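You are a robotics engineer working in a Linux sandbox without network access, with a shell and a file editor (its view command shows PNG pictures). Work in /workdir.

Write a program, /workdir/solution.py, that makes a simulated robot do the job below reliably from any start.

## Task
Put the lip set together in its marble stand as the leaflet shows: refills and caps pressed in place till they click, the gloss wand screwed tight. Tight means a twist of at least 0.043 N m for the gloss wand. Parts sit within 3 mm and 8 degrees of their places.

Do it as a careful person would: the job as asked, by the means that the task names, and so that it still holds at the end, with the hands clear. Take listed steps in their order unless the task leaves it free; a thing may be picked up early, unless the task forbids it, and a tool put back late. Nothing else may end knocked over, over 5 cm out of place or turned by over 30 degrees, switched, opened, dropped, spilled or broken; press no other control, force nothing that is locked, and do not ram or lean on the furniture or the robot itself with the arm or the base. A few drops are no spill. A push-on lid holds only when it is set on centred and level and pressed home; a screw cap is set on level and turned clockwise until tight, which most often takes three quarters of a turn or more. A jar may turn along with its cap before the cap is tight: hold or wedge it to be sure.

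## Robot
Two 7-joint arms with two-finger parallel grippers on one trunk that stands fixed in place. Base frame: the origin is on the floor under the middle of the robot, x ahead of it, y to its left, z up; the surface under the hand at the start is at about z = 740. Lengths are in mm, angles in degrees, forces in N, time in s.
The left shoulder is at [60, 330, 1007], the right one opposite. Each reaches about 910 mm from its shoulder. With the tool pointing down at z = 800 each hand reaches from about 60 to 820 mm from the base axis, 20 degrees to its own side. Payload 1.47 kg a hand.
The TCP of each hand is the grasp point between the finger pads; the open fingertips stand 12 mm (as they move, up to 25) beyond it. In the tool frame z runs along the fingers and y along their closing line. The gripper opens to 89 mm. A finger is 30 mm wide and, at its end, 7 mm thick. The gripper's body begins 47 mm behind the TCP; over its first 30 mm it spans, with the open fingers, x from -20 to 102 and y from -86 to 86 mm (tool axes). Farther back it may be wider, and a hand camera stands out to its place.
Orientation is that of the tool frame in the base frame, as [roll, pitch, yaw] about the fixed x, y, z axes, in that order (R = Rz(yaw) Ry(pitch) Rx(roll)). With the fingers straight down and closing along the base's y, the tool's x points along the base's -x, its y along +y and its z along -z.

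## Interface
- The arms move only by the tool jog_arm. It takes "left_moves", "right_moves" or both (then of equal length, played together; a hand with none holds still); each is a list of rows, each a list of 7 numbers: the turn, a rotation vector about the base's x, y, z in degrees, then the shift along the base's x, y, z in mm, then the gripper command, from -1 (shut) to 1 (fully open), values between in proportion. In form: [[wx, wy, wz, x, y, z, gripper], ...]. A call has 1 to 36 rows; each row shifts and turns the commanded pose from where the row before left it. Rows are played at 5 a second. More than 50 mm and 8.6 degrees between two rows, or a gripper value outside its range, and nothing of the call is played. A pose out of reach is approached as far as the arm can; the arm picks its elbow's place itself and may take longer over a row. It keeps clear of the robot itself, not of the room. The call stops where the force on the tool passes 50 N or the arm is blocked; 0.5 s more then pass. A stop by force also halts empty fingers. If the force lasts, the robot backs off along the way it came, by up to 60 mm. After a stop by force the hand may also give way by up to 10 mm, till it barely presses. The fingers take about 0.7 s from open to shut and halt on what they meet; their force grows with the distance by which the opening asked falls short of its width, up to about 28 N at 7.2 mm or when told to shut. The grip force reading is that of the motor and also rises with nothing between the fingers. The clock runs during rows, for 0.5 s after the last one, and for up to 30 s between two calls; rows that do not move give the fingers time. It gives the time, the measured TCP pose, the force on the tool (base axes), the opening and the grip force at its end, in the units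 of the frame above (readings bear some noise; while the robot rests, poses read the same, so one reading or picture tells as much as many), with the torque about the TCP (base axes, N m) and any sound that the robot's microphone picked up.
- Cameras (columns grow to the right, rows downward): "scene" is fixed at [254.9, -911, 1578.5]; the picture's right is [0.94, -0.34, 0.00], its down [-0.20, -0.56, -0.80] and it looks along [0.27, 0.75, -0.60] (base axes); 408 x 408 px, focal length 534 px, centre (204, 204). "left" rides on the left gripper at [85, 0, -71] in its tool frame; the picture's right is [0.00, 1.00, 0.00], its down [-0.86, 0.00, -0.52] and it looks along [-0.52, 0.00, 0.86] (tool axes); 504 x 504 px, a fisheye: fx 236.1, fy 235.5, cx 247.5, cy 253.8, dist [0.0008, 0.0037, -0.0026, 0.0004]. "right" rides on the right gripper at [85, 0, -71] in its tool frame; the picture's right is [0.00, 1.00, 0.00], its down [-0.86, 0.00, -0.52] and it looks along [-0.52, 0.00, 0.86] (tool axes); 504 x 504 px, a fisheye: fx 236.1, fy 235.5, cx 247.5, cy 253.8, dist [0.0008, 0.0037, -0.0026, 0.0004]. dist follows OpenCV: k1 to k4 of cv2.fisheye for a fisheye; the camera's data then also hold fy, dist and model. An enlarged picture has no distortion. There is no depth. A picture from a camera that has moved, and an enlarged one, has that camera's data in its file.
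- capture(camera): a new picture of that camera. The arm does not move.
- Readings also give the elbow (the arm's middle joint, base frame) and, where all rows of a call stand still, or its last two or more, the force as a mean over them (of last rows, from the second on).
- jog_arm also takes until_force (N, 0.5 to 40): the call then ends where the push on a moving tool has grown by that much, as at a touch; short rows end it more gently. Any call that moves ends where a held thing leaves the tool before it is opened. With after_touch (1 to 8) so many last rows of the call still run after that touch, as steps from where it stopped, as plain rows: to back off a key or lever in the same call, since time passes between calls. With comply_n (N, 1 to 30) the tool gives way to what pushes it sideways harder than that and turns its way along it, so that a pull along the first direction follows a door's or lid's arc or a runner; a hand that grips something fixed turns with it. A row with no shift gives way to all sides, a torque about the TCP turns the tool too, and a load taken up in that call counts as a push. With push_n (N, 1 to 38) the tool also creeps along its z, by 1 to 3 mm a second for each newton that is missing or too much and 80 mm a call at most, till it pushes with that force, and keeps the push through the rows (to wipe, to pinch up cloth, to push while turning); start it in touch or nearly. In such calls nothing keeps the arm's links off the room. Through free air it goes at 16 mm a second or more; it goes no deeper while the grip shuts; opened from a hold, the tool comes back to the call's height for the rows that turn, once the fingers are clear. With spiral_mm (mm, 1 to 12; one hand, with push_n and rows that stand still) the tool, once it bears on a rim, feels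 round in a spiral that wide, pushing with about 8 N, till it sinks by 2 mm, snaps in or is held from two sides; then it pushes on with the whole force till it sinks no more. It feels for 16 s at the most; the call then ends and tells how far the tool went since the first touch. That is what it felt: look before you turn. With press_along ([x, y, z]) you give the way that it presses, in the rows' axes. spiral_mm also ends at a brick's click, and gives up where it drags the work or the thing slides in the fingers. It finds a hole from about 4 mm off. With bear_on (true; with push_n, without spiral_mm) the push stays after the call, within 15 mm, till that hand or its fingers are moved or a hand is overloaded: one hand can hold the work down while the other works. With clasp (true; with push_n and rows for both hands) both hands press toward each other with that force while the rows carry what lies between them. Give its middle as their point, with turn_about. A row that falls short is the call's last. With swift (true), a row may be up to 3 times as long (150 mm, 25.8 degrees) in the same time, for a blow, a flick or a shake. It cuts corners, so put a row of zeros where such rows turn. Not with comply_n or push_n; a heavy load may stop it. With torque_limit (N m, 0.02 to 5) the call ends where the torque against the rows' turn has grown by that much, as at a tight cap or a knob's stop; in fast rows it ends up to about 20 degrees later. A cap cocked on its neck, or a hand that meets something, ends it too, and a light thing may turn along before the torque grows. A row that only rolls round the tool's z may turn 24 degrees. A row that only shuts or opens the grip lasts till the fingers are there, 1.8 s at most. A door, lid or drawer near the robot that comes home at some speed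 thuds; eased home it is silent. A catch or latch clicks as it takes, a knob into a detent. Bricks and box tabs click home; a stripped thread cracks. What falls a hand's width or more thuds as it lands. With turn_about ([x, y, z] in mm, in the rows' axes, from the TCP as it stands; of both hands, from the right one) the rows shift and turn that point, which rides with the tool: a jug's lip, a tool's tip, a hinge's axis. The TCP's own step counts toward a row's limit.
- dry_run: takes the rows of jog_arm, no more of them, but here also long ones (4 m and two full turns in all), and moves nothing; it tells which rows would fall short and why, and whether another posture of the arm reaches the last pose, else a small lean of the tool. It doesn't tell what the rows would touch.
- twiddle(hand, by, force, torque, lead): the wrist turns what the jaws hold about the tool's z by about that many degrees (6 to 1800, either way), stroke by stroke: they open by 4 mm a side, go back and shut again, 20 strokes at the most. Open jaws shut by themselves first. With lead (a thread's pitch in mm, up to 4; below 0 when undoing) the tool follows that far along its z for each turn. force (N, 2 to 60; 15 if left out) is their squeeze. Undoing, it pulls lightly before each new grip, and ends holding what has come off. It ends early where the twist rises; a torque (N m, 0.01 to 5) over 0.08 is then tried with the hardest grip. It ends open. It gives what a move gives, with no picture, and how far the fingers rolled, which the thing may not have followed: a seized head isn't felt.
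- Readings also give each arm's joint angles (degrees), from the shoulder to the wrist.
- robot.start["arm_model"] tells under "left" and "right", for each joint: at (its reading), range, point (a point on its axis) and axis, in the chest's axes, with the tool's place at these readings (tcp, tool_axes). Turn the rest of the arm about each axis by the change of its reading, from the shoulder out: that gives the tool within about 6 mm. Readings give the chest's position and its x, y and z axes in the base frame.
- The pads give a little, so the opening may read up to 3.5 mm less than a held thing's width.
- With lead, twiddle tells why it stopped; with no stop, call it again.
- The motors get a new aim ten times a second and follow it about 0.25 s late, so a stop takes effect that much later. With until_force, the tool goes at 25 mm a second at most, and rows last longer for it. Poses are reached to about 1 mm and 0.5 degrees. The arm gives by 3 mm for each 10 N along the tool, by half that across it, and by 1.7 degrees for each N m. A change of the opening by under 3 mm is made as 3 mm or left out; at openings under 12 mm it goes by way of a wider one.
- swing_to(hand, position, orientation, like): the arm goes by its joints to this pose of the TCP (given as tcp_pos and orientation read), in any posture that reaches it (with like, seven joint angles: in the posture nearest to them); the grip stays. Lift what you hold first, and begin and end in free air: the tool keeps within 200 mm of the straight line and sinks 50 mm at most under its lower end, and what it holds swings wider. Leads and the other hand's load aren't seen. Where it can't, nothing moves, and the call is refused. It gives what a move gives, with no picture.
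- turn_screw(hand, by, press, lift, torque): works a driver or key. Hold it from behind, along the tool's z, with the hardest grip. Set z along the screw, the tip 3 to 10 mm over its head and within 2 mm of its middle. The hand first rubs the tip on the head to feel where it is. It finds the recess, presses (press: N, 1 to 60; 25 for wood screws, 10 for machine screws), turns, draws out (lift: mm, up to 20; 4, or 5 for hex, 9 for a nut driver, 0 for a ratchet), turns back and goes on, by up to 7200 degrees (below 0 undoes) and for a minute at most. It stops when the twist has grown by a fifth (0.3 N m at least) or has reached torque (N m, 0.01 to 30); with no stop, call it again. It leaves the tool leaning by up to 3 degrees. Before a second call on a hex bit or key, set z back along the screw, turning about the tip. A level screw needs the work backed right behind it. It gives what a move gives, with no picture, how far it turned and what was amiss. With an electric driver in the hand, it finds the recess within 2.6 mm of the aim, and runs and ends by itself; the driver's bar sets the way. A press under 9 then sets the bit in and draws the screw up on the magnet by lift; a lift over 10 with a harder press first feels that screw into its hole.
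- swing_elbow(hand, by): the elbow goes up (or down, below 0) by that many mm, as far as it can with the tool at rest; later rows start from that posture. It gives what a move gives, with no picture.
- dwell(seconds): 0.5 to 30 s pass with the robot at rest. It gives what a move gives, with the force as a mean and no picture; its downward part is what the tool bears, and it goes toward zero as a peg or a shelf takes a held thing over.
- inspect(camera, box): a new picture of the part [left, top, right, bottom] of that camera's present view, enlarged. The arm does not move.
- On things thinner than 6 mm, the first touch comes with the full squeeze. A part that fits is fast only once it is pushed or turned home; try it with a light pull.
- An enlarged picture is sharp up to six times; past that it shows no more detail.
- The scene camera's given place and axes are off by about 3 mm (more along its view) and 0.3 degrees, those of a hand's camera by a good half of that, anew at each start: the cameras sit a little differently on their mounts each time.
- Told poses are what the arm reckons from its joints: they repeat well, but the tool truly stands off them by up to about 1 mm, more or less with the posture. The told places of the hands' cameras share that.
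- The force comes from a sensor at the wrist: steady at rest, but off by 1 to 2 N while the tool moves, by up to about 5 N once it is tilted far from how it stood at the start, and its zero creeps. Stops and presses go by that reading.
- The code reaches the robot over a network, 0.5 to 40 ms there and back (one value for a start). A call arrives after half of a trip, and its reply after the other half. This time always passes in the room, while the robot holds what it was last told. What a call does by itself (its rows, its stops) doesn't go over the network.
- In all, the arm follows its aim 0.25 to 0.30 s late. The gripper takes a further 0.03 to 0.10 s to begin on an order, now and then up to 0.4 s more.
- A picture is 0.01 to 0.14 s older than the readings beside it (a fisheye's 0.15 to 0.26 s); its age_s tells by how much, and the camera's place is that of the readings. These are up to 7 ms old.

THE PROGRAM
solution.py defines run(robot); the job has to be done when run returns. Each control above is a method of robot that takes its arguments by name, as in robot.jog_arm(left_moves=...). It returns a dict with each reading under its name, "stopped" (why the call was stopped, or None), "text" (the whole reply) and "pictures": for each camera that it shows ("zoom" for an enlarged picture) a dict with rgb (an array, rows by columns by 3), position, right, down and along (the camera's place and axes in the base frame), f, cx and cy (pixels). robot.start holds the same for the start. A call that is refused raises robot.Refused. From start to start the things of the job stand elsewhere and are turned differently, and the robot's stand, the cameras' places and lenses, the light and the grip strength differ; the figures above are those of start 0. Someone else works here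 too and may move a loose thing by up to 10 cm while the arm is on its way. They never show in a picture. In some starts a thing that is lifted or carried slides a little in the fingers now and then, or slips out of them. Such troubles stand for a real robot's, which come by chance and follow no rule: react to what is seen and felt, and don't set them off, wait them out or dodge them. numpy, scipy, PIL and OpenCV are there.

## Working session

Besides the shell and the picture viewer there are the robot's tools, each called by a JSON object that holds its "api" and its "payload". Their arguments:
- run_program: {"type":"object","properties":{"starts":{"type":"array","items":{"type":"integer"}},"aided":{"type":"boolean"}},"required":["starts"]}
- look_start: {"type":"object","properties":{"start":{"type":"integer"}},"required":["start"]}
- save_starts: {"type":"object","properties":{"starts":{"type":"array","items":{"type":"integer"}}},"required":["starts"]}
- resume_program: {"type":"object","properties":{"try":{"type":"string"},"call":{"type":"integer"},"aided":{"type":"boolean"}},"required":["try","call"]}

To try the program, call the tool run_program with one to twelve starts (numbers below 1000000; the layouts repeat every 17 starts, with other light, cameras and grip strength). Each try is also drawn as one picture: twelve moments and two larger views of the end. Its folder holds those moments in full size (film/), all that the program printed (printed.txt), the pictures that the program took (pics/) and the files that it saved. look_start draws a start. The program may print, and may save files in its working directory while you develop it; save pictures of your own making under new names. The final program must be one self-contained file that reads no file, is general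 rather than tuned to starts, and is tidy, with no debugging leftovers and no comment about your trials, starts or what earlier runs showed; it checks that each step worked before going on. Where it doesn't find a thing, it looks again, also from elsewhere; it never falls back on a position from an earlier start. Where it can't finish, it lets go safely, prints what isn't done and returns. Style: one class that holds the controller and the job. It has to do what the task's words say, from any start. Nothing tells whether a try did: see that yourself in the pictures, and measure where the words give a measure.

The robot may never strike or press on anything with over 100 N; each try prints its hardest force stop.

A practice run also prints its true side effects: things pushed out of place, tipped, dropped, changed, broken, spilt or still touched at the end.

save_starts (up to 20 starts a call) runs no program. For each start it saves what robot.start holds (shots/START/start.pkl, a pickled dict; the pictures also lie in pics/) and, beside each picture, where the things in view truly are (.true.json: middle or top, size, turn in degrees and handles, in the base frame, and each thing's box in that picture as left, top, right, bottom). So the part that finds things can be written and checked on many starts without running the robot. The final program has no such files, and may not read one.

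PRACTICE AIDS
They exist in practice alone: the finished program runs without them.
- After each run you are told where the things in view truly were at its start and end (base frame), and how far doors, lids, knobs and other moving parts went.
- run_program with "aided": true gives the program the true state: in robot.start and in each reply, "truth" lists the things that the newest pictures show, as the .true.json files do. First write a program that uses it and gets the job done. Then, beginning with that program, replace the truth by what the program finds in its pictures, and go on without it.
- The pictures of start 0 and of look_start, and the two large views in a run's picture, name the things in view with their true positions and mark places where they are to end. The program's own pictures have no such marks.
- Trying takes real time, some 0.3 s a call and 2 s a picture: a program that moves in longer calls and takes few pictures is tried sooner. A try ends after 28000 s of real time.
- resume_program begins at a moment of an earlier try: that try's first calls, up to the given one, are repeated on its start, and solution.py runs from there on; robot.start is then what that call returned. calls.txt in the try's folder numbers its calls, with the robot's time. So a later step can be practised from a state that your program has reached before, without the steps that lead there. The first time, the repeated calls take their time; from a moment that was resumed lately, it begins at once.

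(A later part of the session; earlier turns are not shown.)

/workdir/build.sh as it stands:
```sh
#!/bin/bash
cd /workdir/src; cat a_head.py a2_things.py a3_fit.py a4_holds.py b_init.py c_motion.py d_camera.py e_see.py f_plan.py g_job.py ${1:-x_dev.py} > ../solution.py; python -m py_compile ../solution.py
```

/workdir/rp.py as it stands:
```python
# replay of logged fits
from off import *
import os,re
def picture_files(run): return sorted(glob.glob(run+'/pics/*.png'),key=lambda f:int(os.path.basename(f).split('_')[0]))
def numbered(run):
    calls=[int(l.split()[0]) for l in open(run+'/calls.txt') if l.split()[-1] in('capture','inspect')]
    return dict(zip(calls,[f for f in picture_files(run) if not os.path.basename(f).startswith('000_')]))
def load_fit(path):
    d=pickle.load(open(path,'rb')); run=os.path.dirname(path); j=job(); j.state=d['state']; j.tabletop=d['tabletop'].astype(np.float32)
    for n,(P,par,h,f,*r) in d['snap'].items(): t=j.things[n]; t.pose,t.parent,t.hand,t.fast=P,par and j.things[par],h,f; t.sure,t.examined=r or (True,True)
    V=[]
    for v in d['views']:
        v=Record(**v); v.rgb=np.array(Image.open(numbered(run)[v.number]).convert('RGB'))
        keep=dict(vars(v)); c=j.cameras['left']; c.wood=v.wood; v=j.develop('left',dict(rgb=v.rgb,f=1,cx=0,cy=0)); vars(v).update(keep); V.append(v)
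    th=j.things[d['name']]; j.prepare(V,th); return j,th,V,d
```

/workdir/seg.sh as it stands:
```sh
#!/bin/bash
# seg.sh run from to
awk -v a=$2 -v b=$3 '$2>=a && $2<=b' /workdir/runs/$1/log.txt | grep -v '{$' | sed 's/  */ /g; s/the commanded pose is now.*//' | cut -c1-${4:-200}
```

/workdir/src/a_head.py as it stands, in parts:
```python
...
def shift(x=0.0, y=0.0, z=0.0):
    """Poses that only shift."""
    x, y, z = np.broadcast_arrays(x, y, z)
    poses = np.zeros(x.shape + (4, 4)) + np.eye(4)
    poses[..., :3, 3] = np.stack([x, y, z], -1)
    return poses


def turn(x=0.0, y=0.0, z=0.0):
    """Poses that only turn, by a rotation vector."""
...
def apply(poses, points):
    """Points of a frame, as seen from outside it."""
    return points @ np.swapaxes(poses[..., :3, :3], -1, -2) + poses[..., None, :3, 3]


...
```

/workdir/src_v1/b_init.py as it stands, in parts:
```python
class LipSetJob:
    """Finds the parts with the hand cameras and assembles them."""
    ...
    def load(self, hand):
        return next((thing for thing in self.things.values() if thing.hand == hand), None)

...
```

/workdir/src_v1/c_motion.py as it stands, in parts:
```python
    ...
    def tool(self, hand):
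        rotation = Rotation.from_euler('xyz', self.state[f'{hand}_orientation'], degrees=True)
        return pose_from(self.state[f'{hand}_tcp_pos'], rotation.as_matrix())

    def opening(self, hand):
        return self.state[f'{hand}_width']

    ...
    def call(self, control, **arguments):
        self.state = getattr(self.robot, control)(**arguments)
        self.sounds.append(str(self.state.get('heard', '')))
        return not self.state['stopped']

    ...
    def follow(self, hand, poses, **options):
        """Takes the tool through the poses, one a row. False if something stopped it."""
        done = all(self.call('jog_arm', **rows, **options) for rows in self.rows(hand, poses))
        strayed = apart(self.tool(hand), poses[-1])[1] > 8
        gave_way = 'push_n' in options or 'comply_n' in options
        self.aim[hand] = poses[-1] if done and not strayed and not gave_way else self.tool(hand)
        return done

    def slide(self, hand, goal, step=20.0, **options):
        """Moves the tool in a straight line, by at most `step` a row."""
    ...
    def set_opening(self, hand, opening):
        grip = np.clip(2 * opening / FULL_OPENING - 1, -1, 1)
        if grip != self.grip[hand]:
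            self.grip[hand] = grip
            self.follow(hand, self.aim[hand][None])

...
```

```bash
cd /workdir; ./seg.sh 021_start2 738 750 220; ./seg.sh 021_start7 474 492 420; sed -n '744,750p' runs/021_start2/calls.txt; python - <<'EOF'
from rp import *
j,th,V,d=load_fit('runs/021_start2/fit_0741_wand.pkl'); print(th.pose, d['state']['right_orientation'], d['state']['right_joint angles'])
EOF
```

```text
 1100 741 refit wand right True [0.77/0.53/0.5 0.64/0.45/0.5] moved [-0.4 0.2 -0.6] -> [ 726.9 -275.6 886.1] lean 0.3 in right err [1.9 0.4 1.1] tilt 0
 1102 743 refit tube right True [0.89/0.49/0.5] moved [ 0.5 1.2 -0.4] -> [ 743.9 -272.6 781.7] lean 0.1 in stand err [0.9 1.4 1.7] tilt 0
 1113 747 > jog_arm {'comply_n': 2} [740.7, -270.0, 850.7] F [0.8, -0.5, 4.0] T [0.06, 0.29, -0.03] w 18.8 
 1115 748 > jog_arm {'comply_n': 2} [740.8, -270.0, 850.8] F [1.7, -0.5, 2.2] T [0.07, 0.2, -0.03] w 18.8 the force on the tool changed by as much as was asked; the c 
 1115 748 } insert wand True off goal (tool axes) [-1.6 0.2 -4. ] base [ 0.5 -0.1 4.3]
 1115 748 } deliver wand 
 1115 748 } fasten wand False
 1117 750 let_go wand None
 681 477 refit wand right True [0.89/0.66/0.7] moved [0.2 0.3 0.4] -> [527.3 -7.9 886.1] lean 0.4 in right err [0.3 1.1 0.1] tilt 0
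 682 479 refit tube right True [0.94/0.27/0.5] moved [0.2 1.3 0.4] -> [526.3 -7.1 781.2] lean 0.2 in stand err [-0.7 0.9 1.2] tilt 0
 695 485 > jog_arm {'comply_n': 2} [526.4, -7.2, 850.6] F [0.1, -0.6, 3.2] T [-0.05, 0.12, -0.01] w 18.8 
 696 486 > jog_arm {'comply_n': 2} [526.3, -7.1, 850.6] F [0.2, -0.7, 1.2] T [0.01, 0.03, -0.01] w 18.8 the force on the tool changed by as much as was asked; the c 
 696 486 } insert wand True off goal (tool axes) [-0.7 0. -3.9] base [0.2 0.6 3.9]
 696 486 } deliver wand 
 741 487 > twiddle [525.7, -8.1, 847.6] F [0.7, -0.3, -0.2] T [0.03, 0.08, -0.01] w 28.8 the twist at the wrist rose to the torque asked for {'fingers rolled': 514.0, 'strokes': 5}
 741 487 } fasten wand True
 743 489 let_go wand None
744 1102.9 s jog_arm
745 1104.7 s jog_arm
746 1105.4 s jog_arm
747 1113.2 s jog_arm
748 1114.6 s jog_arm
749 1115.5 s jog_arm
750 1116.9 s jog_arm
[[-0.96 -0.   -0.26 17.26]
 [ 0.    1.   -0.    0.  ]
 [ 0.26 -0.   -0.96 82.28]
 [ 0.    0.    0.    1.  ]] [179.9, 15.1, 141.9] [3.8, 32.5, 5.6, 81.9, -16.7, 56.2, -125.5]
```

```bash
cd /workdir; cat > src/x_screw.py <<'EOF'


def run(robot):
    j=LipSetJob.__new__(LipSetJob); j.robot=robot; j.state=robot.start; j.sounds=[]; h='right'
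    j.aim={h:j.tool(h)}; j.grip={h:-1.0}
    np.set_printoptions(precision=2,suppress=True)
    axis=apply(j.tool(h),np.array([[1.14,0,22.8]]))[0]
    def about(a): return shift(*axis)@turn(z=a)@shift(*-axis)@shift(z=np.asarray(a)*3/360)
    def twist():
        F=np.array(j.state[h+'_force']); T=np.array(j.state[h+'_wrist_torque']); return T[2]+np.cross(j.tool(h)[:3,3]-axis,F)[2]/1000
    def show(t): print(t,j.state[h+'_tcp_pos'],j.state[h+'_orientation'][2],j.state[h+'_force'],j.state[h+'_wrist_torque'],'%.3f'%twist(),j.opening(h),str(j.state['stopped'])[-90:-45],j.state.get('heard',''))
    home=j.aim[h]; total=0
    for k in range(12):
        j.set_opening(h,30); j.slide(h,about(0)@home) if k==0 else 0
        a0=-40 if k else 0
        base=shift(z=-total*3/360)@home
        j.follow(h,shift(z=-np.linspace(a0,40,15)*3/360)@about(np.linspace(a0,40,15))@base); j.call('dwell',seconds=.5); show('open')
        j.set_opening(h,0); j.call('dwell',seconds=.5); show('shut')
        ok=j.follow(h,about(-np.linspace(0,80,28)[1:])@j.aim[h],torque_limit=.05); show('stroke %d'%k); total+=80
        if not ok: break
    j.call('dwell',seconds=1); show('dwell')
    for k in range(14):
        j.follow(h,about(-3.)[None]@j.aim[h]); j.call('dwell',seconds=.5); show('step')
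        if twist()>.35: break
    for k in range(8):
        j.follow(h,about(3.)[None]@j.aim[h]); j.call('dwell',seconds=.5); show('back')
EOF
./build.sh x_screw.py
```

```text
(no output)
```

{"api": "resume_program", "payload": {"try": "021_start2", "call": 748}}

```text
start 2: the program ran to its end; ended at 1265 s after 88 calls; force stops 0; side effects: ls wand is still touched; picture: runs/022_start2/film.png
truly, at the start (base frame, mm): marble lipstick stand middle [736.0, -222.0, 753.0], turned -83.0 degrees; lipstick case middle [502.0, -103.0, 762.0], turned -104.0 degrees; lipstick case middle [575.0, 63.0, 762.0], turned 14.0 degrees; lip gloss tube middle [562.0, 137.0, 772.0], turned 63.0 degrees; lipstick refill middle [518.0, -259.0, 778.0], turned -54.0 degrees; square lipstick cap middle [701.0, -36.0, 752.0], turned 177.0 degrees; lipstick refill middle [492.0, -224.0, 778.0], turned -54.0 degrees; square lipstick cap middle [568.0, -61.0, 752.0], turned -145.0 degrees; gloss wand middle [551.0, -304.0, 799.0], turned -54.0 degrees; refill holder middle [523.0, -266.0, 771.0], turned -54.0 degrees
truly, at the end (base frame, mm): marble lipstick stand middle [737.0, -222.0, 753.0], turned -83.0 degrees; lipstick case middle [731.0, -171.0, 770.0], turned -83.0 degrees; lipstick case middle [737.0, -222.0, 770.0], turned 7.0 degrees; lip gloss tube middle [743.0, -274.0, 781.0], turned 9.0 degrees; lipstick refill middle [731.0, -171.0, 790.0], turned 18.0 degrees; square lipstick cap middle [731.0, -171.0, 806.0], turned -174.0 degrees; lipstick refill middle [737.0, -222.0, 790.0], turned -6.0 degrees; square lipstick cap middle [737.0, -222.0, 806.0], turned -83.0 degrees; gloss wand middle [742.0, -274.0, 802.0], turned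 -179.0 degrees; refill holder middle [521.0, -267.0, 771.0], turned -53.0 degrees; lip set leaflet middle [937.0, 37.0, 873.0], turned -89.0 degrees
0.7, 1.3] [0.08, 0.31, -0.05] -0.053 18.8  
open [739.6, -274.3, 850.8] -178.2 [1.5, 0.0, 1.6] [-0.01, 0.3, 0.0] 0.002 29.7  
shut [739.6, -274.3, 850.8] -178.2 [1.5, -0.1, 1.6] [0.0, 0.3, 0.0] 0.003 18.8  
stroke 5 [742.1, -269.7, 850.8] 102.3 [1.0, 0.8, 1.3] [0.09, 0.24, -0.05] -0.055 18.8  
open [738.8, -274.4, 850.8] -177.8 [1.6, 0.0, 1.5] [-0.01, 0.31, -0.01] -0.008 29.7  
shut [738.7, -274.4, 850.8] -177.8 [1.6, 0.0, 1.4] [-0.01, 0.31, -0.01] -0.008 19.1  
stroke 6 [740.0, -271.5, 850.0] 138.6 [1.0, 0.9, 1.4] [0.12, 0.28, -0.03] -0.036 19.1 ght hand): the torque grew by the amount aske 
dwell [740.0, -271.4, 850.0] 138.6 [1.5, 0.4, 1.4] [0.06, 0.29, -0.04] -0.044 19.1  
step [740.1, -271.2, 849.9] 135.4 [1.5, 0.4, 1.3] [0.01, 0.29, -0.01] -0.014 19.1  
step [740.1, -271.1, 849.9] 132.8 [1.5, 0.5, 1.3] [0.04, 0.28, 0.0] -0.005 19.1  
step [740.2, -270.8, 849.9] 129.5 [1.5, 0.4, 1.2] [0.03, 0.27, 0.01] 0.005 19.1  
step [740.3, -270.7, 849.9] 126.7 [1.4, 0.4, 1.4] [0.04, 0.26, 0.03] 0.025 19.1  
step [740.5, -270.5, 849.9] 123.9 [1.6, 0.4, 1.4] [0.06, 0.27, 0.02] 0.015 19.1  
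step [740.6, -270.3, 849.8] 120.8 [1.5, 0.3, 1.3] [0.03, 0.24, 0.03] 0.025 19.1  
step [740.7, -270.2, 849.7] 117.6 [1.5, 0.4, 1.3] [0.03, 0.25, 0.02] 0.014 19.1  
step [741.1, -269.8, 849.7] 114.8 [2.0, 0.7, 1.2] [0.04, 0.22, 0.12] 0.111 18.8  
step [741.3, -269.7, 849.7] 111.9 [1.8, 0.1, 1.2] [0.04, 0.21, 0.12] 0.114 18.8  
step [741.6, -269.0, 849.8] 108.5 [2.5, 0.7, 1.3] [0.05, 0.16, 0.1] 0.088 18.8  
step [741.8, -269.0, 849.8] 105.8 [1.6, 0.1, 1.3] [0.03, 0.22, 0.1] 0.093 18.8  
step [742.0, -268.8, 849.7] 103.1 [1.5, 0.7, 1.2] [0.07, 0.23, 0.15] 0.142 18.8  
step [742.0, -268.7, 849.7] 99.8 [1.5, 0.5, 1.3] [0.06, 0.23, 0.18] 0.172 18.8  
step [742.1, -268.7, 850.0] 97.0 [1.5, 0.0, 1.1] [0.01, 0.21, 0.21] 0.204 18.8  
back [741.6, -268.6, 849.7] 99.3 [1.8, 0.1, 1.1] [0.04, 0.17, -0.05] -0.058 18.8  
back [741.6, -268.6, 850.2] 102.4 [1.9, 0.2, 1.2] [0.04, 0.17, -0.06] -0.069 18.8  
back [741.3, -268.6, 850.0] 105.4 [2.1, 0.0, 1.2] [0.09, 0.18, -0.12] -0.129 18.8  
back [741.3, -269.0, 850.0] 108.1 [2.5, 2.0, 1.1] [0.18, 0.14, -0.11] -0.126 18.8  
back [741.1, -269.5, 850.2] 111.3 [3.6, 1.8, 1.3] [0.16, 0.04, -0.11] -0.129 18.8  
back [741.0, -269.7, 850.2] 114.5 [2.8, 0.7, 1.4] [0.1, 0.15, -0.09] -0.101 18.8  
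back [740.8, -269.7, 850.0] 117.3 [2.3, 0.4, 1.4] [0.04, 0.22, -0.09] -0.099 18.8  
back [740.6, -269.8, 850.0] 120.3 [2.4, 0.6, 1.4] [0.06, 0.2, -0.08] -0.090 18.8
```

```bash
cd /workdir; head -22 runs/022_start2/printed.txt | cut -c1-150; grep -n "twiddle" -A3 runs/01[0-8]*/printed.txt | head -10 | cut -c1-250
```

```text
open [740.0, -272.8, 850.4] -177.9 [1.6, -0.2, 1.3] [0.03, 0.31, 0.0] 0.001 29.7  
shut [740.0, -272.8, 850.4] -177.9 [1.6, -0.2, 1.4] [0.04, 0.32, 0.0] 0.001 18.8  
stroke 0 [743.5, -268.4, 850.0] 102.1 [0.0, -1.3, 1.7] [-0.01, 0.4, -0.07] -0.069 18.8  
open [740.3, -272.8, 850.6] -178.1 [1.5, 0.0, 1.4] [-0.01, 0.3, -0.01] -0.010 29.7  
shut [740.3, -272.9, 850.7] -178.1 [1.5, 0.0, 1.4] [-0.02, 0.3, -0.01] -0.010 18.8  
stroke 1 [742.9, -268.6, 850.8] 102.2 [0.7, -0.4, 1.0] [0.02, 0.26, -0.05] -0.052 18.8  
open [739.7, -273.2, 850.9] -178.1 [1.4, -0.3, 1.4] [0.04, 0.28, 0.0] 0.002 29.7  
shut [739.7, -273.2, 850.9] -178.1 [1.4, 0.0, 1.4] [0.01, 0.28, -0.01] -0.010 19.1  
stroke 2 [743.3, -269.3, 850.6] 102.2 [-0.7, -0.9, 1.4] [0.03, 0.32, -0.04] -0.036 18.8  
open [739.5, -273.5, 851.0] -178.0 [1.4, -0.2, 1.3] [0.02, 0.27, 0.0] 0.002 29.7  
shut [739.6, -273.5, 851.0] -178.0 [1.4, -0.3, 1.4] [0.02, 0.28, 0.0] 0.002 18.8  
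stroke 3 [742.4, -268.5, 849.9] 102.3 [0.6, 1.3, 1.4] [0.17, 0.3, -0.05] -0.055 18.8  
open [739.8, -274.3, 849.9] -177.8 [1.6, -0.1, 1.6] [0.01, 0.32, 0.0] 0.003 29.7  
shut [739.8, -274.1, 850.0] -177.8 [1.5, 0.4, 1.6] [0.04, 0.3, 0.0] -0.000 19.1  
stroke 4 [742.3, -269.4, 850.1] 102.3 [0.5, 0.7, 1.3] [0.08, 0.31, -0.05] -0.053 18.8  
open [739.6, -274.3, 850.8] -178.2 [1.5, 0.0, 1.6] [-0.01, 0.3, 0.0] 0.002 29.7  
shut [739.6, -274.3, 850.8] -178.2 [1.5, -0.1, 1.6] [0.0, 0.3, 0.0] 0.003 18.8  
stroke 5 [742.1, -269.7, 850.8] 102.3 [1.0, 0.8, 1.3] [0.09, 0.24, -0.05] -0.055 18.8  
open [738.8, -274.4, 850.8] -177.8 [1.6, 0.0, 1.5] [-0.01, 0.31, -0.01] -0.008 29.7  
shut [738.7, -274.4, 850.8] -177.8 [1.6, 0.0, 1.4] [-0.01, 0.31, -0.01] -0.008 19.1  
stroke 6 [740.0, -271.5, 850.0] 138.6 [1.0, 0.9, 1.4] [0.12, 0.28, -0.03] -0.036 19.1 ght hand): the torque grew by the amount aske 
dwell [740.0, -271.4, 850.0] 138.6 [1.5, 0.4, 1.4] [0.06, 0.29, -0.04] -0.044 19.1  
runs/012_start7/printed.txt:1:twiddle t 197.6 [525.5, -7.6, 840.5] [-179.7, -0.3, -82.0] F [0.4, -0.4, 0.2] T [0.05, 0.06, 0.0] w 28.4 0.2 stop the twist at the wrist rose to the torque asked for
runs/012_start7/printed.txt-2-    >> ['fingers rolled: 514.0', 'strokes: 5'] ['fingers rolled', 'strokes']
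runs/012_start7/printed.txt-3-    truth gloss wand [526.0, -8.0, 802.0] 151.0 0 [761.0, 842.0]
runs/012_start7/printed.txt-4-    truth lip gloss tube [526.0, -8.0, 780.0] 45.0 0 [748.0, 813.0]
```

```bash
cd /workdir; cat > src/x_screw.py <<'EOF'


def run(robot):
    j=LipSetJob.__new__(LipSetJob); j.robot=robot; j.state=robot.start; j.sounds=[]; h='right'
    j.aim={h:j.tool(h)}; j.grip={h:0.0}
    np.set_printoptions(precision=2,suppress=True)
    axis=j.tool(h)[:3,3]
    def about(a): return shift(*axis)@turn(z=a)@shift(*-axis)
    def show(t): print(t,'%.1f'%j.state[h+'_orientation'][2],j.state[h+'_wrist_torque'][2],j.state.get('heard',''),end=' | ')
    j.set_opening(h,0); j.call('dwell',seconds=1); show('shut')
    for step,n in ((2.,8),(-2.,8),(-4.,22)):
      print()
      for k in range(n):
        j.follow(h,about(step)[None]@j.aim[h]); a=j.state.get('heard',''); j.call('dwell',seconds=1); show(a)
EOF
./build.sh x_screw.py
```

```text
(no output)
```

{"api": "resume_program", "payload": {"try": "021_start7", "call": 487}}

```text
start 7: the program ran to its end; ended at 831 s after 78 calls; force stops 0; side effects: ls wand is still touched; picture: runs/023_start7/film.png
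truly, at the start (base frame, mm): marble lipstick stand middle [490.0, 29.0, 753.0], turned -46.0 degrees; lipstick case middle [617.0, 165.0, 762.0], turned -164.0 degrees; lipstick case middle [599.0, 277.0, 762.0], turned 12.0 degrees; lip gloss tube middle [679.0, -128.0, 772.0], turned 24.0 degrees; lipstick refill middle [588.0, -258.0, 778.0], turned -113.0 degrees; square lipstick cap middle [665.0, 19.0, 752.0], turned 176.0 degrees; lipstick refill middle [605.0, -217.0, 778.0], turned -113.0 degrees; square lipstick cap middle [694.0, 254.0, 752.0], turned -174.0 degrees; gloss wand middle [567.0, -310.0, 799.0], turned -113.0 degrees; refill holder middle [585.0, -265.0, 771.0], turned -113.0 degrees
truly, at the end (base frame, mm): marble lipstick stand middle [490.0, 29.0, 753.0], turned -46.0 degrees; lipstick case middle [454.0, 66.0, 770.0], turned 133.0 degrees; lipstick case middle [490.0, 29.0, 770.0], turned -46.0 degrees; lip gloss tube middle [526.0, -9.0, 781.0], turned 40.0 degrees; lipstick refill middle [454.0, 66.0, 790.0], turned -42.0 degrees; square lipstick cap middle [454.0, 66.0, 806.0], turned 43.0 degrees; lipstick refill middle [490.0, 29.0, 790.0], turned -70.0 degrees; square lipstick cap middle [490.0, 29.0, 806.0], turned 44.0 degrees; gloss wand middle [526.0, -9.0, 802.0], turned 77.0 degrees; refill holder middle [585.0, -265.0, 771.0], turned -113.0 degrees; lip set leaflet middle [878.0, 36.0, 873.0], turned -83.0 degrees
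shut -52.1 -0.01  | 
 -50.4 -0.08  |  -48.4 -0.09  |  -46.5 -0.09  |  -44.5 -0.09  |  -42.4 -0.08  |  -40.5 -0.07  |  -38.4 -0.06  |  -36.4 -0.06  | 
 -38.2 -0.01  |  -40.4 -0.01  |  -42.2 0.03  |  -44.2 0.03  |  -46.2 0.05  |  -48.3 0.06  |  -50.3 0.05  |  -52.3 0.05  | 
 -56.1 0.04  |  -59.8 0.24  |  -63.7 0.19  |  -67.5 0.24  |  -71.5 0.29  |  -75.8 0.29  |  -79.6 0.26  |  -83.6 0.23  |  -87.5 0.2  |  -91.7 0.25  |  -95.6 0.31  |  -99.6 0.28  |  -103.6 0.23  |  -107.7 0.2  |  -111.8 0.22  |  -115.5 0.26  |  -119.7 0.31  |  -123.8 0.28  |  -127.5 0.22  |  -131.9 0.2  |  -135.8 0.23  |  -139.6 0.3  |
```

```bash
cd /workdir; python - <<'EOF'
import pickle,glob
for r in sorted(glob.glob('runs/021_*')):
    F={}
    for f in glob.glob(r+'/fit_*.pkl'):
        d=pickle.load(open(f,'rb')); h=d['snap'][d['name']][2]
        if h: F.setdefault(h,set()).add(round(d['state'][h+'_finger_force']))
    print(r,F)
EOF
grep -h "push_n" runs/021_start[3457]/log.txt runs/020_start*/log.txt | grep -B1 snap | sed 's/  */ /g' | awk '{print $6,$11,$15,$NF}' | tr '\n' '|' | cut -c1-1500; timeout 550 python t_plan.py 0 6 8 9 10 11 12 13 14 15 16
```

```text
runs/021_start1 {'left': {28}, 'right': {28}}
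runs/021_start2 {'right': {21, 22, 23}, 'left': {22}}
runs/021_start3 {'right': {27, 28}, 'left': {27, 28}}
runs/021_start4 {'left': {28}, 'right': {28}}
runs/021_start5 {'right': {28}, 'left': {28}}
runs/021_start7 {'right': {28}, 'left': {28}}
14, 825.0] 13.5] 14.0|17, 824.2] 16.4] 'snap'}|   --|14, 821.9] 13.9] 14.0|17, 820.4] 15.5] 'snap'}|10, 819.4] 9.9] 25.2|14, 818.4] 13.3] 'snap'}|10, 819.9] 9.7] 24.8|14, 819.1] 13.0] 'snap'}|   --|10, 823.2] 9.0] 13.7|14, 822.1] 14.4] 'snap'}|   --|14, 822.2] 14.4] 14.0|17, 821.3] 17.1] 'snap'}|8, 831.4] 10.2] 25.0|8, 822.3] 2.8] 'snap'}|10, 818.3] 9.7] 'snap'}|   --|14, 822.5] 13.9] 14.1|17, 821.4] 16.5] 'snap'}|   --|14, 822.1] 14.4] 14.1|17, 820.9] 16.2] 'snap'}|8, 819.2] 6.5] 24.8|10, 818.2] 8.5] 'snap'}|10, 819.4] 8.7] 'snap'}|   --|14, 822.3] 13.4] 13.6|17, 821.1] 15.9] 'snap'}|   --|14, 821.5] 14.4] 14.0|17, 820.4] 17.4] 'snap'}|10, 819.3] 8.9] 'snap'}|10, 821.2] 9.7] 25.2|14, 820.0] 13.7] 'snap'}|   --|10, 821.0] 9.6] 13.6|14, 820.1] 14.5] 'snap'}|   --|14, 821.4] 13.2] 13.9|17, 820.5] 14.7] 'snap'}|   --|14, 825.4] 13.0] 13.5|17, 824.4] 16.0] 'snap'}|   --|14, 823.4] 13.8] 13.9|17, 822.5] 17.2] 'snap'}|   --|14, 824.6] 12.9] 14.0|17, 823.6] 15.5] 'snap'}|   --|14, 820.6] 13.7] 14.0|17, 819.9] 17.2] 'snap'}|   --|14, 820.5] 13.7] 14.0|17, 819.7] 17.0] 'snap'}|   --|14, 822.3] 14.2] 14.0|17, 821.2] 17.1] 'snap'}|8, 827.3] 8.9] 25.0|8, 819.1] 1.6] 'snap'}|   --|14, 821.4] 14.1] 14.1|17, 820.5] 16.0] 'snap'}|   --|14, 822.4] 13.4] 14.1|17, 821.4] 16.8] 'snap'}|   --|14, 821.3] 12.1] 13.6|17, 820.6] 16.7] 'snap'}|   --|14, 821.8] 13.0] 14.0|17, 820.9] 16.8] 'snap'}|
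0 3s bcas r60/30/30 | pcas l20/0/0 | ttub l17/30/30 | rref r15/0/0 | pref r15/0/0 | bcap l27/30/60 | pcap r30/30/60 | wwan r11/15/15
6 5s bcas l32/15/15 | pcas l20/0/0 | ttub r6/0/0 | rref r14/0/0 | pref l14/0/0 | bcap DETOUR | pcap l32/15/75 | wwan r8/0/0
8 5s bcas l20/0/0 | pcas l33/15/15 | ttub r16/15/15 | rref l15/0/0 | pref l15/0/0 | bcap DETOUR | pcap l28/15/75 | wwan l11/15/15
9 4s bcas r20/0/0 | pcas l20/0/0 | ttub r12/15/15 | rref r18/0/0 | pref r18/0/0 | bcap r23/15/75 | pcap l22/15/75 | wwan r11/15/15
10 15s bcas l59/75/75 | pcas l33/15/15 | ttub l16/15/15 | rref l28/30/30 | pref l24/15/15 | bcap l23/15/75 | pcap NONE | wwan l15/30/30
11 5s bcas l20/0/0 | pcas r20/0/0 | ttub r12/15/15 | rref r14/0/0 | pref r14/0/0 | bcap l27/15/75 | pcap DETOUR | wwan r6/0/0
12 5s bcas l22/0/0 | pcas l32/15/15 | ttub r12/15/15 | rref r14/0/0 | pref r14/0/0 | bcap l24/15/75 | pcap DETOUR | wwan r10/15/15
13 5s bcas l20/0/0 | pcas l20/0/0 | ttub r7/0/0 | rref r14/0/0 | pref r14/0/0 | bcap DETOUR | pcap l27/30/60 | wwan r6/0/0
14 3s bcas l21/0/0 | pcas l33/15/15 | ttub r19/30/30 | rref r15/0/0 | pref r15/0/0 | bcap l27/60/30 | pcap r28/15/75 | wwan r6/0/0
15 1s bcas l34/15/15 | pcas l22/0/0 | ttub r12/15/15 | red refill unseen | plum refill unseen | bcap l36/30/60 | pcap r22/15/75 | wand unseen
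16 3s bcas l20/0/0 | pcas l20/0/0 | ttub r11/15/15 | rref r15/0/0 | pref r14/0/0 | bcap l24/15/75 | pcap r29/30/60 | wwan r6/0/0
```

```bash
cd /workdir && ls && wc -l src/* && cat build.sh && cat src/a_head.py src/a2_things.py
```

```text
S.pkl
__pycache__
brief.py
build.sh
col
col.py
dims.py
dv.py
ed.py
grid.py
kin.py
lay.py
mont.py
off.py
pics
rect.py
rp.py
runs
seg.sh
sh.py
shots
solution.py
src
src_v0
src_v1
start0
survey.pkl
t1.py
t2.py
t3.py
t_c2.py
t_c3.py
t_c4.py
t_c5.py
t_cal.py
t_col.py
t_dims.py
t_dims2.py
t_dims3.py
t_dims4.py
t_edge.py
t_fing.py
t_plan.py
t_re.py
t_rec.py
t_show.py
t_survey.py
xl2.py
xlib.py
  119 src/a2_things.py
  195 src/a3_fit.py
   47 src/a4_holds.py
  222 src/a_head.py
   50 src/b_init.py
  213 src/c_motion.py
   70 src/d_camera.py
  195 src/e_see.py
   69 src/f_plan.py
  198 src/g_job.py
   48 src/x_collect.py
   77 src/x_dev.py
    8 src/x_fing.py
   14 src/x_screw.py
    4 src/z_run.py
 1529 total
#!/bin/bash
cd /workdir/src; cat a_head.py a2_things.py a3_fit.py a4_holds.py b_init.py c_motion.py d_camera.py e_see.py f_plan.py g_job.py ${1:-x_dev.py} > ../solution.py; python -m py_compile ../solution.py
"""Puts the lip set together in its marble stand, in the leaflet's order.

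Lengths are in mm, angles in degrees and forces in N. A pose is a 4 x 4 matrix in the base
frame; most helpers also take stacks of poses. A thing's own frame lies in the middle of its
foot, with z along its length.
"""
from types import SimpleNamespace as Record

import cv2
import numpy as np
from scipy.spatial.transform import Rotation

TABLE = 740.0
HANDS = {'left': 1, 'right': -1}
FULL_OPENING = 89.0
WRIST_BACK = 247.0
OVERHEAD = TABLE + 88.0
UP = np.array([0.0, 0.0, 1.0])
GOOD_FIT, FAIR_FIT = 0.8, 0.62
OVERVIEW = [(470, 220), (700, 220), (470, -220), (700, -220)]
MAP_CORNER, MAP_CELL = np.array([160, -760]), 4
MAP = MAP_CORNER + MAP_CELL * np.dstack(np.meshgrid(np.arange(270), np.arange(380)))


THINGS = [('leaflet', 'leaflet', 'grey'), ('stand', 'stand', 'grey'), ('holder', 'holder', 'grey'),
          ('red refill', 'refill', 'red'), ('plum refill', 'refill', 'plum'), ('wand', 'wand', 'gold'),
          ('tube', 'tube', 'orange'), ('black cap', 'cap', 'black'), ('black case', 'case', 'black'),
          ('pink cap', 'cap', 'pink'), ('pink case', 'case', 'pink')]

# The leaflet's steps in their order: the part, the thing that takes it, and the place of its foot there.
SEATS = {'black case': ('stand', (-52, 0, 8)), 'pink case': ('stand', (0, 0, 8)), 'tube': ('stand', (52, 0, 8)),
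         'red refill': ('black case', (0, 0, 8)), 'plum refill': ('pink case', (0, 0, 8)),
         'black cap': ('black case', (0, 0, 34)), 'pink cap': ('pink case', (0, 0, 34)),
         'wand': ('tube', (0, 0, 13))}

# Where parts wait in the holder.
STOCK = {'red refill': (-8, 0, 4), 'plum refill': (-52, 0, 4), 'wand': (48, 0, 19)}

# A part is gripped across its `width`, within its `band`, and above what is `sunk` in its seat. Counted
# from its final place, it meets the seat at `entry`, rests at `loose` and may be let go at `drop`.
HANDLING = {
    'case': Record(width=25, band=(0, 34), sunk=18, entry=18, loose=0, drop=8, round=False, fastening=None),
    'tube': Record(width=18, band=(0, 56), sunk=18, entry=18, loose=0, drop=8, round=False, fastening=None),
    'refill': Record(width=14, band=(0, 55), sunk=36, entry=36, loose=1, drop=20, round=True, fastening='press'),
    'cap': Record(width=25, band=(0, 48), sunk=2, entry=10, loose=2, drop=0, round=False, fastening='press'),
    'wand': Record(width=19, band=(43, 80), sunk=45, entry=52, loose=5, drop=0, round=True, fastening='screw')}


def body(*rings, x=0.0, soft=()):
    """A stack of rings: height, half size, corner radius and the colour of the surface that follows.

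    The rings numbered in `soft` show no edge in a picture.
    """
    sizes = np.array([(z, *np.broadcast_to(half, 2), radius) for z, half, radius, _ in rings], float)
    return Record(x=x, rings=sizes, colours=[ring[3] for ring in rings],
                  sharp=[number not in soft for number in range(len(rings))])


def bore(floor, top, half, radius, chamfer, x=0.0):
    """A hole with a chamfered mouth."""
    mouth = radius + chamfer if radius else 0
    return body((floor, half, radius, 'hole'), (top - chamfer, half, radius, 'hole'),
                (top, half + chamfer, mouth, 'hole'), x=x, soft=[0])


def shape_of(kind, c):
    """The solid bodies and the holes of a kind of thing whose main colour is c."""
    return {
        'fingers': ([body((low, half, radius, c), (low + thickness, half, radius, c), x=x)
                     for x, half, radius, thickness, lows in (
                         (-7.6, (18.75, 14.75), 2.9, 2.2, (-46.9, 44.7)),
                         (-9.1, (19.85, 15.6), 0.6, 5, (-51.9, 46.9))) for low in lows], []),
        'leaflet': ([body((0, (210, 1), 0, c), (325, (210, 1), 0, c))], []),
        'stand': ([body((0, (85, 36), 4, c), (26, (85, 36), 4, c))],
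                  [bore(8, 26, half, 0, 1.5, x) for x, half in ((-52, 12.8), (0, 12.8), (52, 9.3))]),
        'holder': ([body((0, (75, 28), 4.7, c), (16, (75, 28), 4.7, c)),
                    body((16, 12, 4, c), (62, 12, 4, c), x=48)],
                   [bore(4, 16, 7.5, 7.5, 1, x) for x in (-52, -8)]),
        'case': ([body((0, 12.5, 2, c), (34, 12.5, 2, c), (34, 9.75, 0, 'gold'), (43.1, 9.75, 0, 'gold'),
                       (44, 8.9, 0, 'gold'))], [bore(8, 44, 7.3, 7.3, 1)]),
        'cap': ([body((0, 12.5, 2, c), (48, 12.5, 2, c), (48, 9.1, 0, 'gold'))],
                [body((0, 10.75, 0, 'hole'), (1, 10, 0, 'hole'), (45, 10, 0, 'hole'), soft=[2])]),
        'tube': ([body((0, 9, 2, c), (56, 9, 2, c), (56, 6.2, 6.2, 'grey'), (65, 6.2, 6.2, 'grey'))],
                 [bore(20, 65, 3.5, 3.5, 1.2)]),
        'refill': ([body((0, 7, 7, c), (39, 7, 7, 'gold'), (55, 7, 7, c), (55, 6, 6, c), (60, 6, 6, c),
                         (65.1, 4.5, 4.5, c), (67.5, 1, 1, c), soft=[4, 6])], []),
        'wand': ([body((0, 1.5, 1.5, 'orange'), (1.5, 2.5, 2.5, 'orange'), (10, 2.5, 2.5, 'orange'),
                       (10, 1.7, 1.7, 'grey'), (43, 1.7, 1.7, c), (43, 9.5, 9.5, c), (53, 9.5, 9.5, c),
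                       (80, 9.5, 9.5, c), (81, 8.5, 8.5, c), soft=[1, 2, 3, 4])], []),
    }[kind]


# Poses

def shift(x=0.0, y=0.0, z=0.0):
    """Poses that only shift."""
    x, y, z = np.broadcast_arrays(x, y, z)
    poses = np.zeros(x.shape + (4, 4)) + np.eye(4)
    poses[..., :3, 3] = np.stack([x, y, z], -1)
    return poses


def turn(x=0.0, y=0.0, z=0.0):
    """Poses that only turn, by a rotation vector."""
    vector = np.stack(np.broadcast_arrays(x, y, z), -1)
    poses = shift(np.zeros(vector.shape[:-1]))
    matrices = Rotation.from_rotvec(vector.reshape(-1, 3), degrees=True).as_matrix()
    poses[..., :3, :3] = matrices.reshape(vector.shape[:-1] + (3, 3))
    return poses


def pose_from(position, rotation):
    pose = shift(*position)
    pose[:3, :3] = rotation
    return pose


def apply(poses, points):
    """Points of a frame, as seen from outside it."""
    return points @ np.swapaxes(poses[..., :3, :3], -1, -2) + poses[..., None, :3, 3]


def difference(start, end):
    """The turn and the shift, in base axes, that lead from one pose to another."""
    rotation = end[..., :3, :3] @ np.swapaxes(start[..., :3, :3], -1, -2)
    return Rotation.from_matrix(rotation).as_rotvec(degrees=True), end[..., :3, 3] - start[..., :3, 3]


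def apart(start, end):
    """By how many degrees and mm two poses differ."""
    return [np.linalg.norm(part, axis=-1) for part in difference(start, end)]


def lean(poses):
    """The angle between a pose's z axis and the vertical."""
    return np.degrees(np.arccos(np.clip(poses[..., 2, 2], -1, 1)))


def upright(pose):
    return abs(pose[2, 2]) > 0.9


def mean_pose(poses):
    return pose_from(np.mean(poses, 0)[:3, 3], Rotation.from_matrix(np.array(poses)[:, :3, :3]).mean().as_matrix())


def rolled(pose, toward):
    """The pose turned about its own z axis till its x axis comes nearest to a direction."""
    x, y = toward @ pose[:3, :2]
    return pose @ turn(z=np.degrees(np.arctan2(y, x)))


def combinations(*values):
    """Every combination of the values, as one flat array for each."""
    return [grid.ravel() for grid in np.meshgrid(*values, indexing='ij')]


def pointing(heading, tilt):
    """The tool pointing down with its camera opposite the heading; a tilt swings the fingers that way."""
    return turn(z=heading) @ turn(y=180 - np.asarray(tilt, float))


inv = np.linalg.inv


# Boxes, as (poses, half sizes), stand in for solid things when room is checked.

def boxes_from(limits):
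    limits = np.array(limits, float).reshape(-1, 3, 2)
    return shift(*limits.mean(2).T), np.abs(limits[..., 1] - limits[..., 0]) / 2


def joined(*groups):
    return tuple(np.concatenate(parts) for parts in zip(*groups))


def gap(first, second):
    """A lower bound of the distance between two sets of boxes; the first may be a stack of sets."""
    (a, a_half), (b, b_half) = first, second
    relative = inv(a)[..., None, :3, :] @ b
    rotation, offset = relative[..., :3], relative[..., 3]
    spread = np.abs(rotation)
    along_a = np.abs(offset) - a_half[:, None] - np.einsum('...bij,bj->...bi', spread, b_half)
    along_b = (np.abs(np.einsum('...ij,...i->...j', rotation, offset)) - b_half
               - np.einsum('...abij,ai->...abj', spread, a_half))
    return np.maximum(along_a, along_b).max(-1).min((-1, -2))


def ray_lengths(origin, directions, boxes):
    """How far each ray runs till it meets each box."""
    lengths = []
    for inverse, half in zip(inv(boxes[0]), boxes[1]):
        start, way = apply(inverse, origin[None]).T, inverse[:3, :3] @ directions.T + 1e-9
        near = ((-np.sign(way) * half[:, None] - start) / way).max(0)
        far = ((np.sign(way) * half[:, None] - start) / way).min(0)
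        lengths.append(np.where((near < far) & (near > 0), near, np.inf))
    return np.array(lengths)


def fingertip(opening):
    """How far the fingers reach beyond the tool point; they swing on 55 mm links."""
    return np.sqrt(55 ** 2 - (opening / 2 - 9) ** 2) - 30


def finger_boxes(opening):
    y, tip = opening / 2, fingertip(opening)
    finger = [(-16, 16, y, y + 7, tip - 42, tip), (-8, 8, y + 7, y + 13, tip - 42, tip - 10),
              (-15, 15, y + 2, y + 21, tip - 56, tip - 36), (-15, 15, 12, y + 34, -50, tip - 52)]
    return boxes_from(finger + [(a, b, -c, -d, e, f) for a, b, c, d, e, f in finger])


def housing_boxes():
    poses, halves = boxes_from([(-20, 22, -54, 54, -80, -47), (-8, 8, -86, 86, -90, -44),
                                (-36, 36, -54, 54, -160, -80), (-56, -32, -25, 25, -120, -84),
                                (-45, 45, -45, 45, -290, -160), (30, 80, -6, 6, -128, -90)])
    camera = shift(92, 0, -83) @ turn(y=-31)
    return joined((poses, halves), (camera[None], np.array([[13.0, 14, 13]])))


def hand_boxes(opening):
    poses, halves = housing_boxes()
    return joined(finger_boxes(opening), (poses, halves + 5))

# Things

def outline(solid, ring, spacing):
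    """Evenly spaced points round a ring, their outward normals and the length that each stands for."""
    z, half, radius = ring[0], ring[1:3], max(ring[3], 0.01)
    angles = np.radians(np.add.outer([0, 90, 180, 270], np.linspace(0, 90, 13))).ravel()
    normals = np.c_[np.cos(angles), np.sin(angles)]
    points = np.repeat([[1, 1], [-1, 1], [-1, -1], [1, -1]], 13, 0) * (half - radius) + radius * normals
    loop = np.c_[points + (solid.x, 0), np.full(len(points), z), normals, np.zeros(len(points))]
    loop = np.r_[loop, loop[:1]]
    run = np.r_[0, np.cumsum(np.linalg.norm(np.diff(loop[:, :2], axis=0), axis=1))]
    count = 4 * max(2, round(run[-1] / spacing / 4))
    places = (np.arange(count) + 0.5) * run[-1] / count
    samples = np.stack([np.interp(places, run, column) for column in loop.T], 1)
    return samples[:, :3], unit(samples[:, 3:]), run[-1] / count


def within(solids, points, margin=0.0):
    """Which points lie inside one of the bodies, once these are grown by a margin."""
    inside = np.zeros(points.shape[:-1], bool)
    for solid in solids:
        z, heights = points[..., 2], solid.rings[:, 0]
        half_x, half_y, radius = (np.interp(z, heights, column) for column in solid.rings.T[1:])
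        x, y = np.abs(points[..., 0] - solid.x) - half_x + radius, np.abs(points[..., 1]) - half_y + radius
        distance = np.hypot(np.maximum(x, 0), np.maximum(y, 0)) + np.minimum(np.maximum(x, y), 0) - radius
        inside |= (distance < margin) & (z > heights[0] - margin) & (z < heights[-1] + margin)
    return inside


def surface(solids, holes, spacing):
    """Patches that cover a thing: their middles, their normals scaled by area, and their colours."""
    patches = []
    for solid in solids:
        ends = solid.rings[[0, -1]]
        middles = np.maximum(ends - np.outer(ends[:, 1:3].min(1), [0, 1, 1, 1]), 0)
        rings = np.r_[middles[:1], solid.rings, middles[1:]]
        for low, high, colour in zip(rings, rings[1:], solid.colours[:1] + solid.colours):
            rise, growth = (high - low)[:2]
            count = int(np.ceil(np.hypot(rise, growth) / spacing))
            for share in (np.arange(count) + 0.5) / max(count, 1):
                points, normals, length = outline(solid, low + share * (high - low), spacing)
                areas = (normals * rise - (0, 0, growth)) * length / count
                patches.append((points, areas, np.where(within(holes, points, 0.1), 'hole', colour)))
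    points, areas, colours = joined(*patches)
    bare = ~within(solids, points + 0.5 * unit(areas))
    return points[bare], areas[bare], colours[bare]


def new_thing(name, kind, colour):
    solids, holes = shape_of(kind, colour)
    limits = []
    for solid in solids:
        for (low, x, y, _), (high, *_) in zip(solid.rings, solid.rings[1:]):
            if high > low:
                limits.append((solid.x - x, solid.x + x, -y, y, low, high))
    height = max(limit[5] for limit in limits)
    size = max(height, 2 * limits[0][1])
    return Record(name=name, kind=kind, colour=colour, solids=solids, holes=holes, boxes=boxes_from(limits),
                  height=height, size=size, surface=surface(solids, holes, size / 14),
                  how=HANDLING.get(kind), pose=None, parent=None, hand=None, sure=True, examined=False, fast=False)


def middle(thing, poses):
    return poses[..., :3, 3] + poses[..., :3, 2] * thing.height / 2


def corners(boxes, margin):
    signs = np.transpose(combinations(*[(-1, 1)] * 3))
    return apply(boxes[0], signs * (boxes[1] + margin)[:, None]).reshape(-1, 3)


def lowest(boxes, poses):
    """The height of the boxes' lowest point at each pose."""
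    placed = poses[..., None, :, :] @ boxes[0]
    return (placed[..., 2, 3] - (np.abs(placed[..., 2, :3]) * boxes[1]).sum(-1)).min(-1)


def highest(boxes, poses):
    return -lowest(boxes, turn(x=180) @ poses)


# Pictures


def view_of(picture, pose):
    return Record(rgb=picture['rgb'], pose=pose, fisheye=picture.get('model') == 'fisheye',
                  focal=np.array([picture['f'], picture.get('fy', picture['f'])]),
                  centre=np.array([picture['cx'], picture['cy']]) - 0.5)


def project(view, points):
    """The columns and rows at which a picture shows points of the base frame."""
    local = (points - view.pose[:3, 3]) @ view.pose[:3, :3]
    if view.fisheye:
        radius = np.hypot(local[..., 0], local[..., 1]) + 1e-9
        scale = np.arctan2(radius, local[..., 2]) / radius
    else:
        scale = 1 / np.maximum(local[..., 2], 1)
    return view.centre + view.focal * local[..., :2] * scale[..., None]


def sight_lines(view, pixels):
    """The directions in which a picture's pixels look."""
    plane = (pixels - view.centre) / view.focal
    if view.fisheye:
        angle = np.linalg.norm(plane, axis=-1, keepdims=True)
        return np.c_[unit(plane) * np.sin(angle), np.cos(angle)] @ view.pose[:3, :3].T
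    return unit(np.c_[plane, np.ones(len(plane))]) @ view.pose[:3, :3].T


def sample(image, pixels):
    """An image's values at these places; zero outside it."""
    return cv2.remap(image, pixels.astype(np.float32), None, cv2.INTER_LINEAR)


def unit(vectors):
    return vectors / (np.linalg.norm(vectors, axis=-1, keepdims=True) + 1e-9)
```

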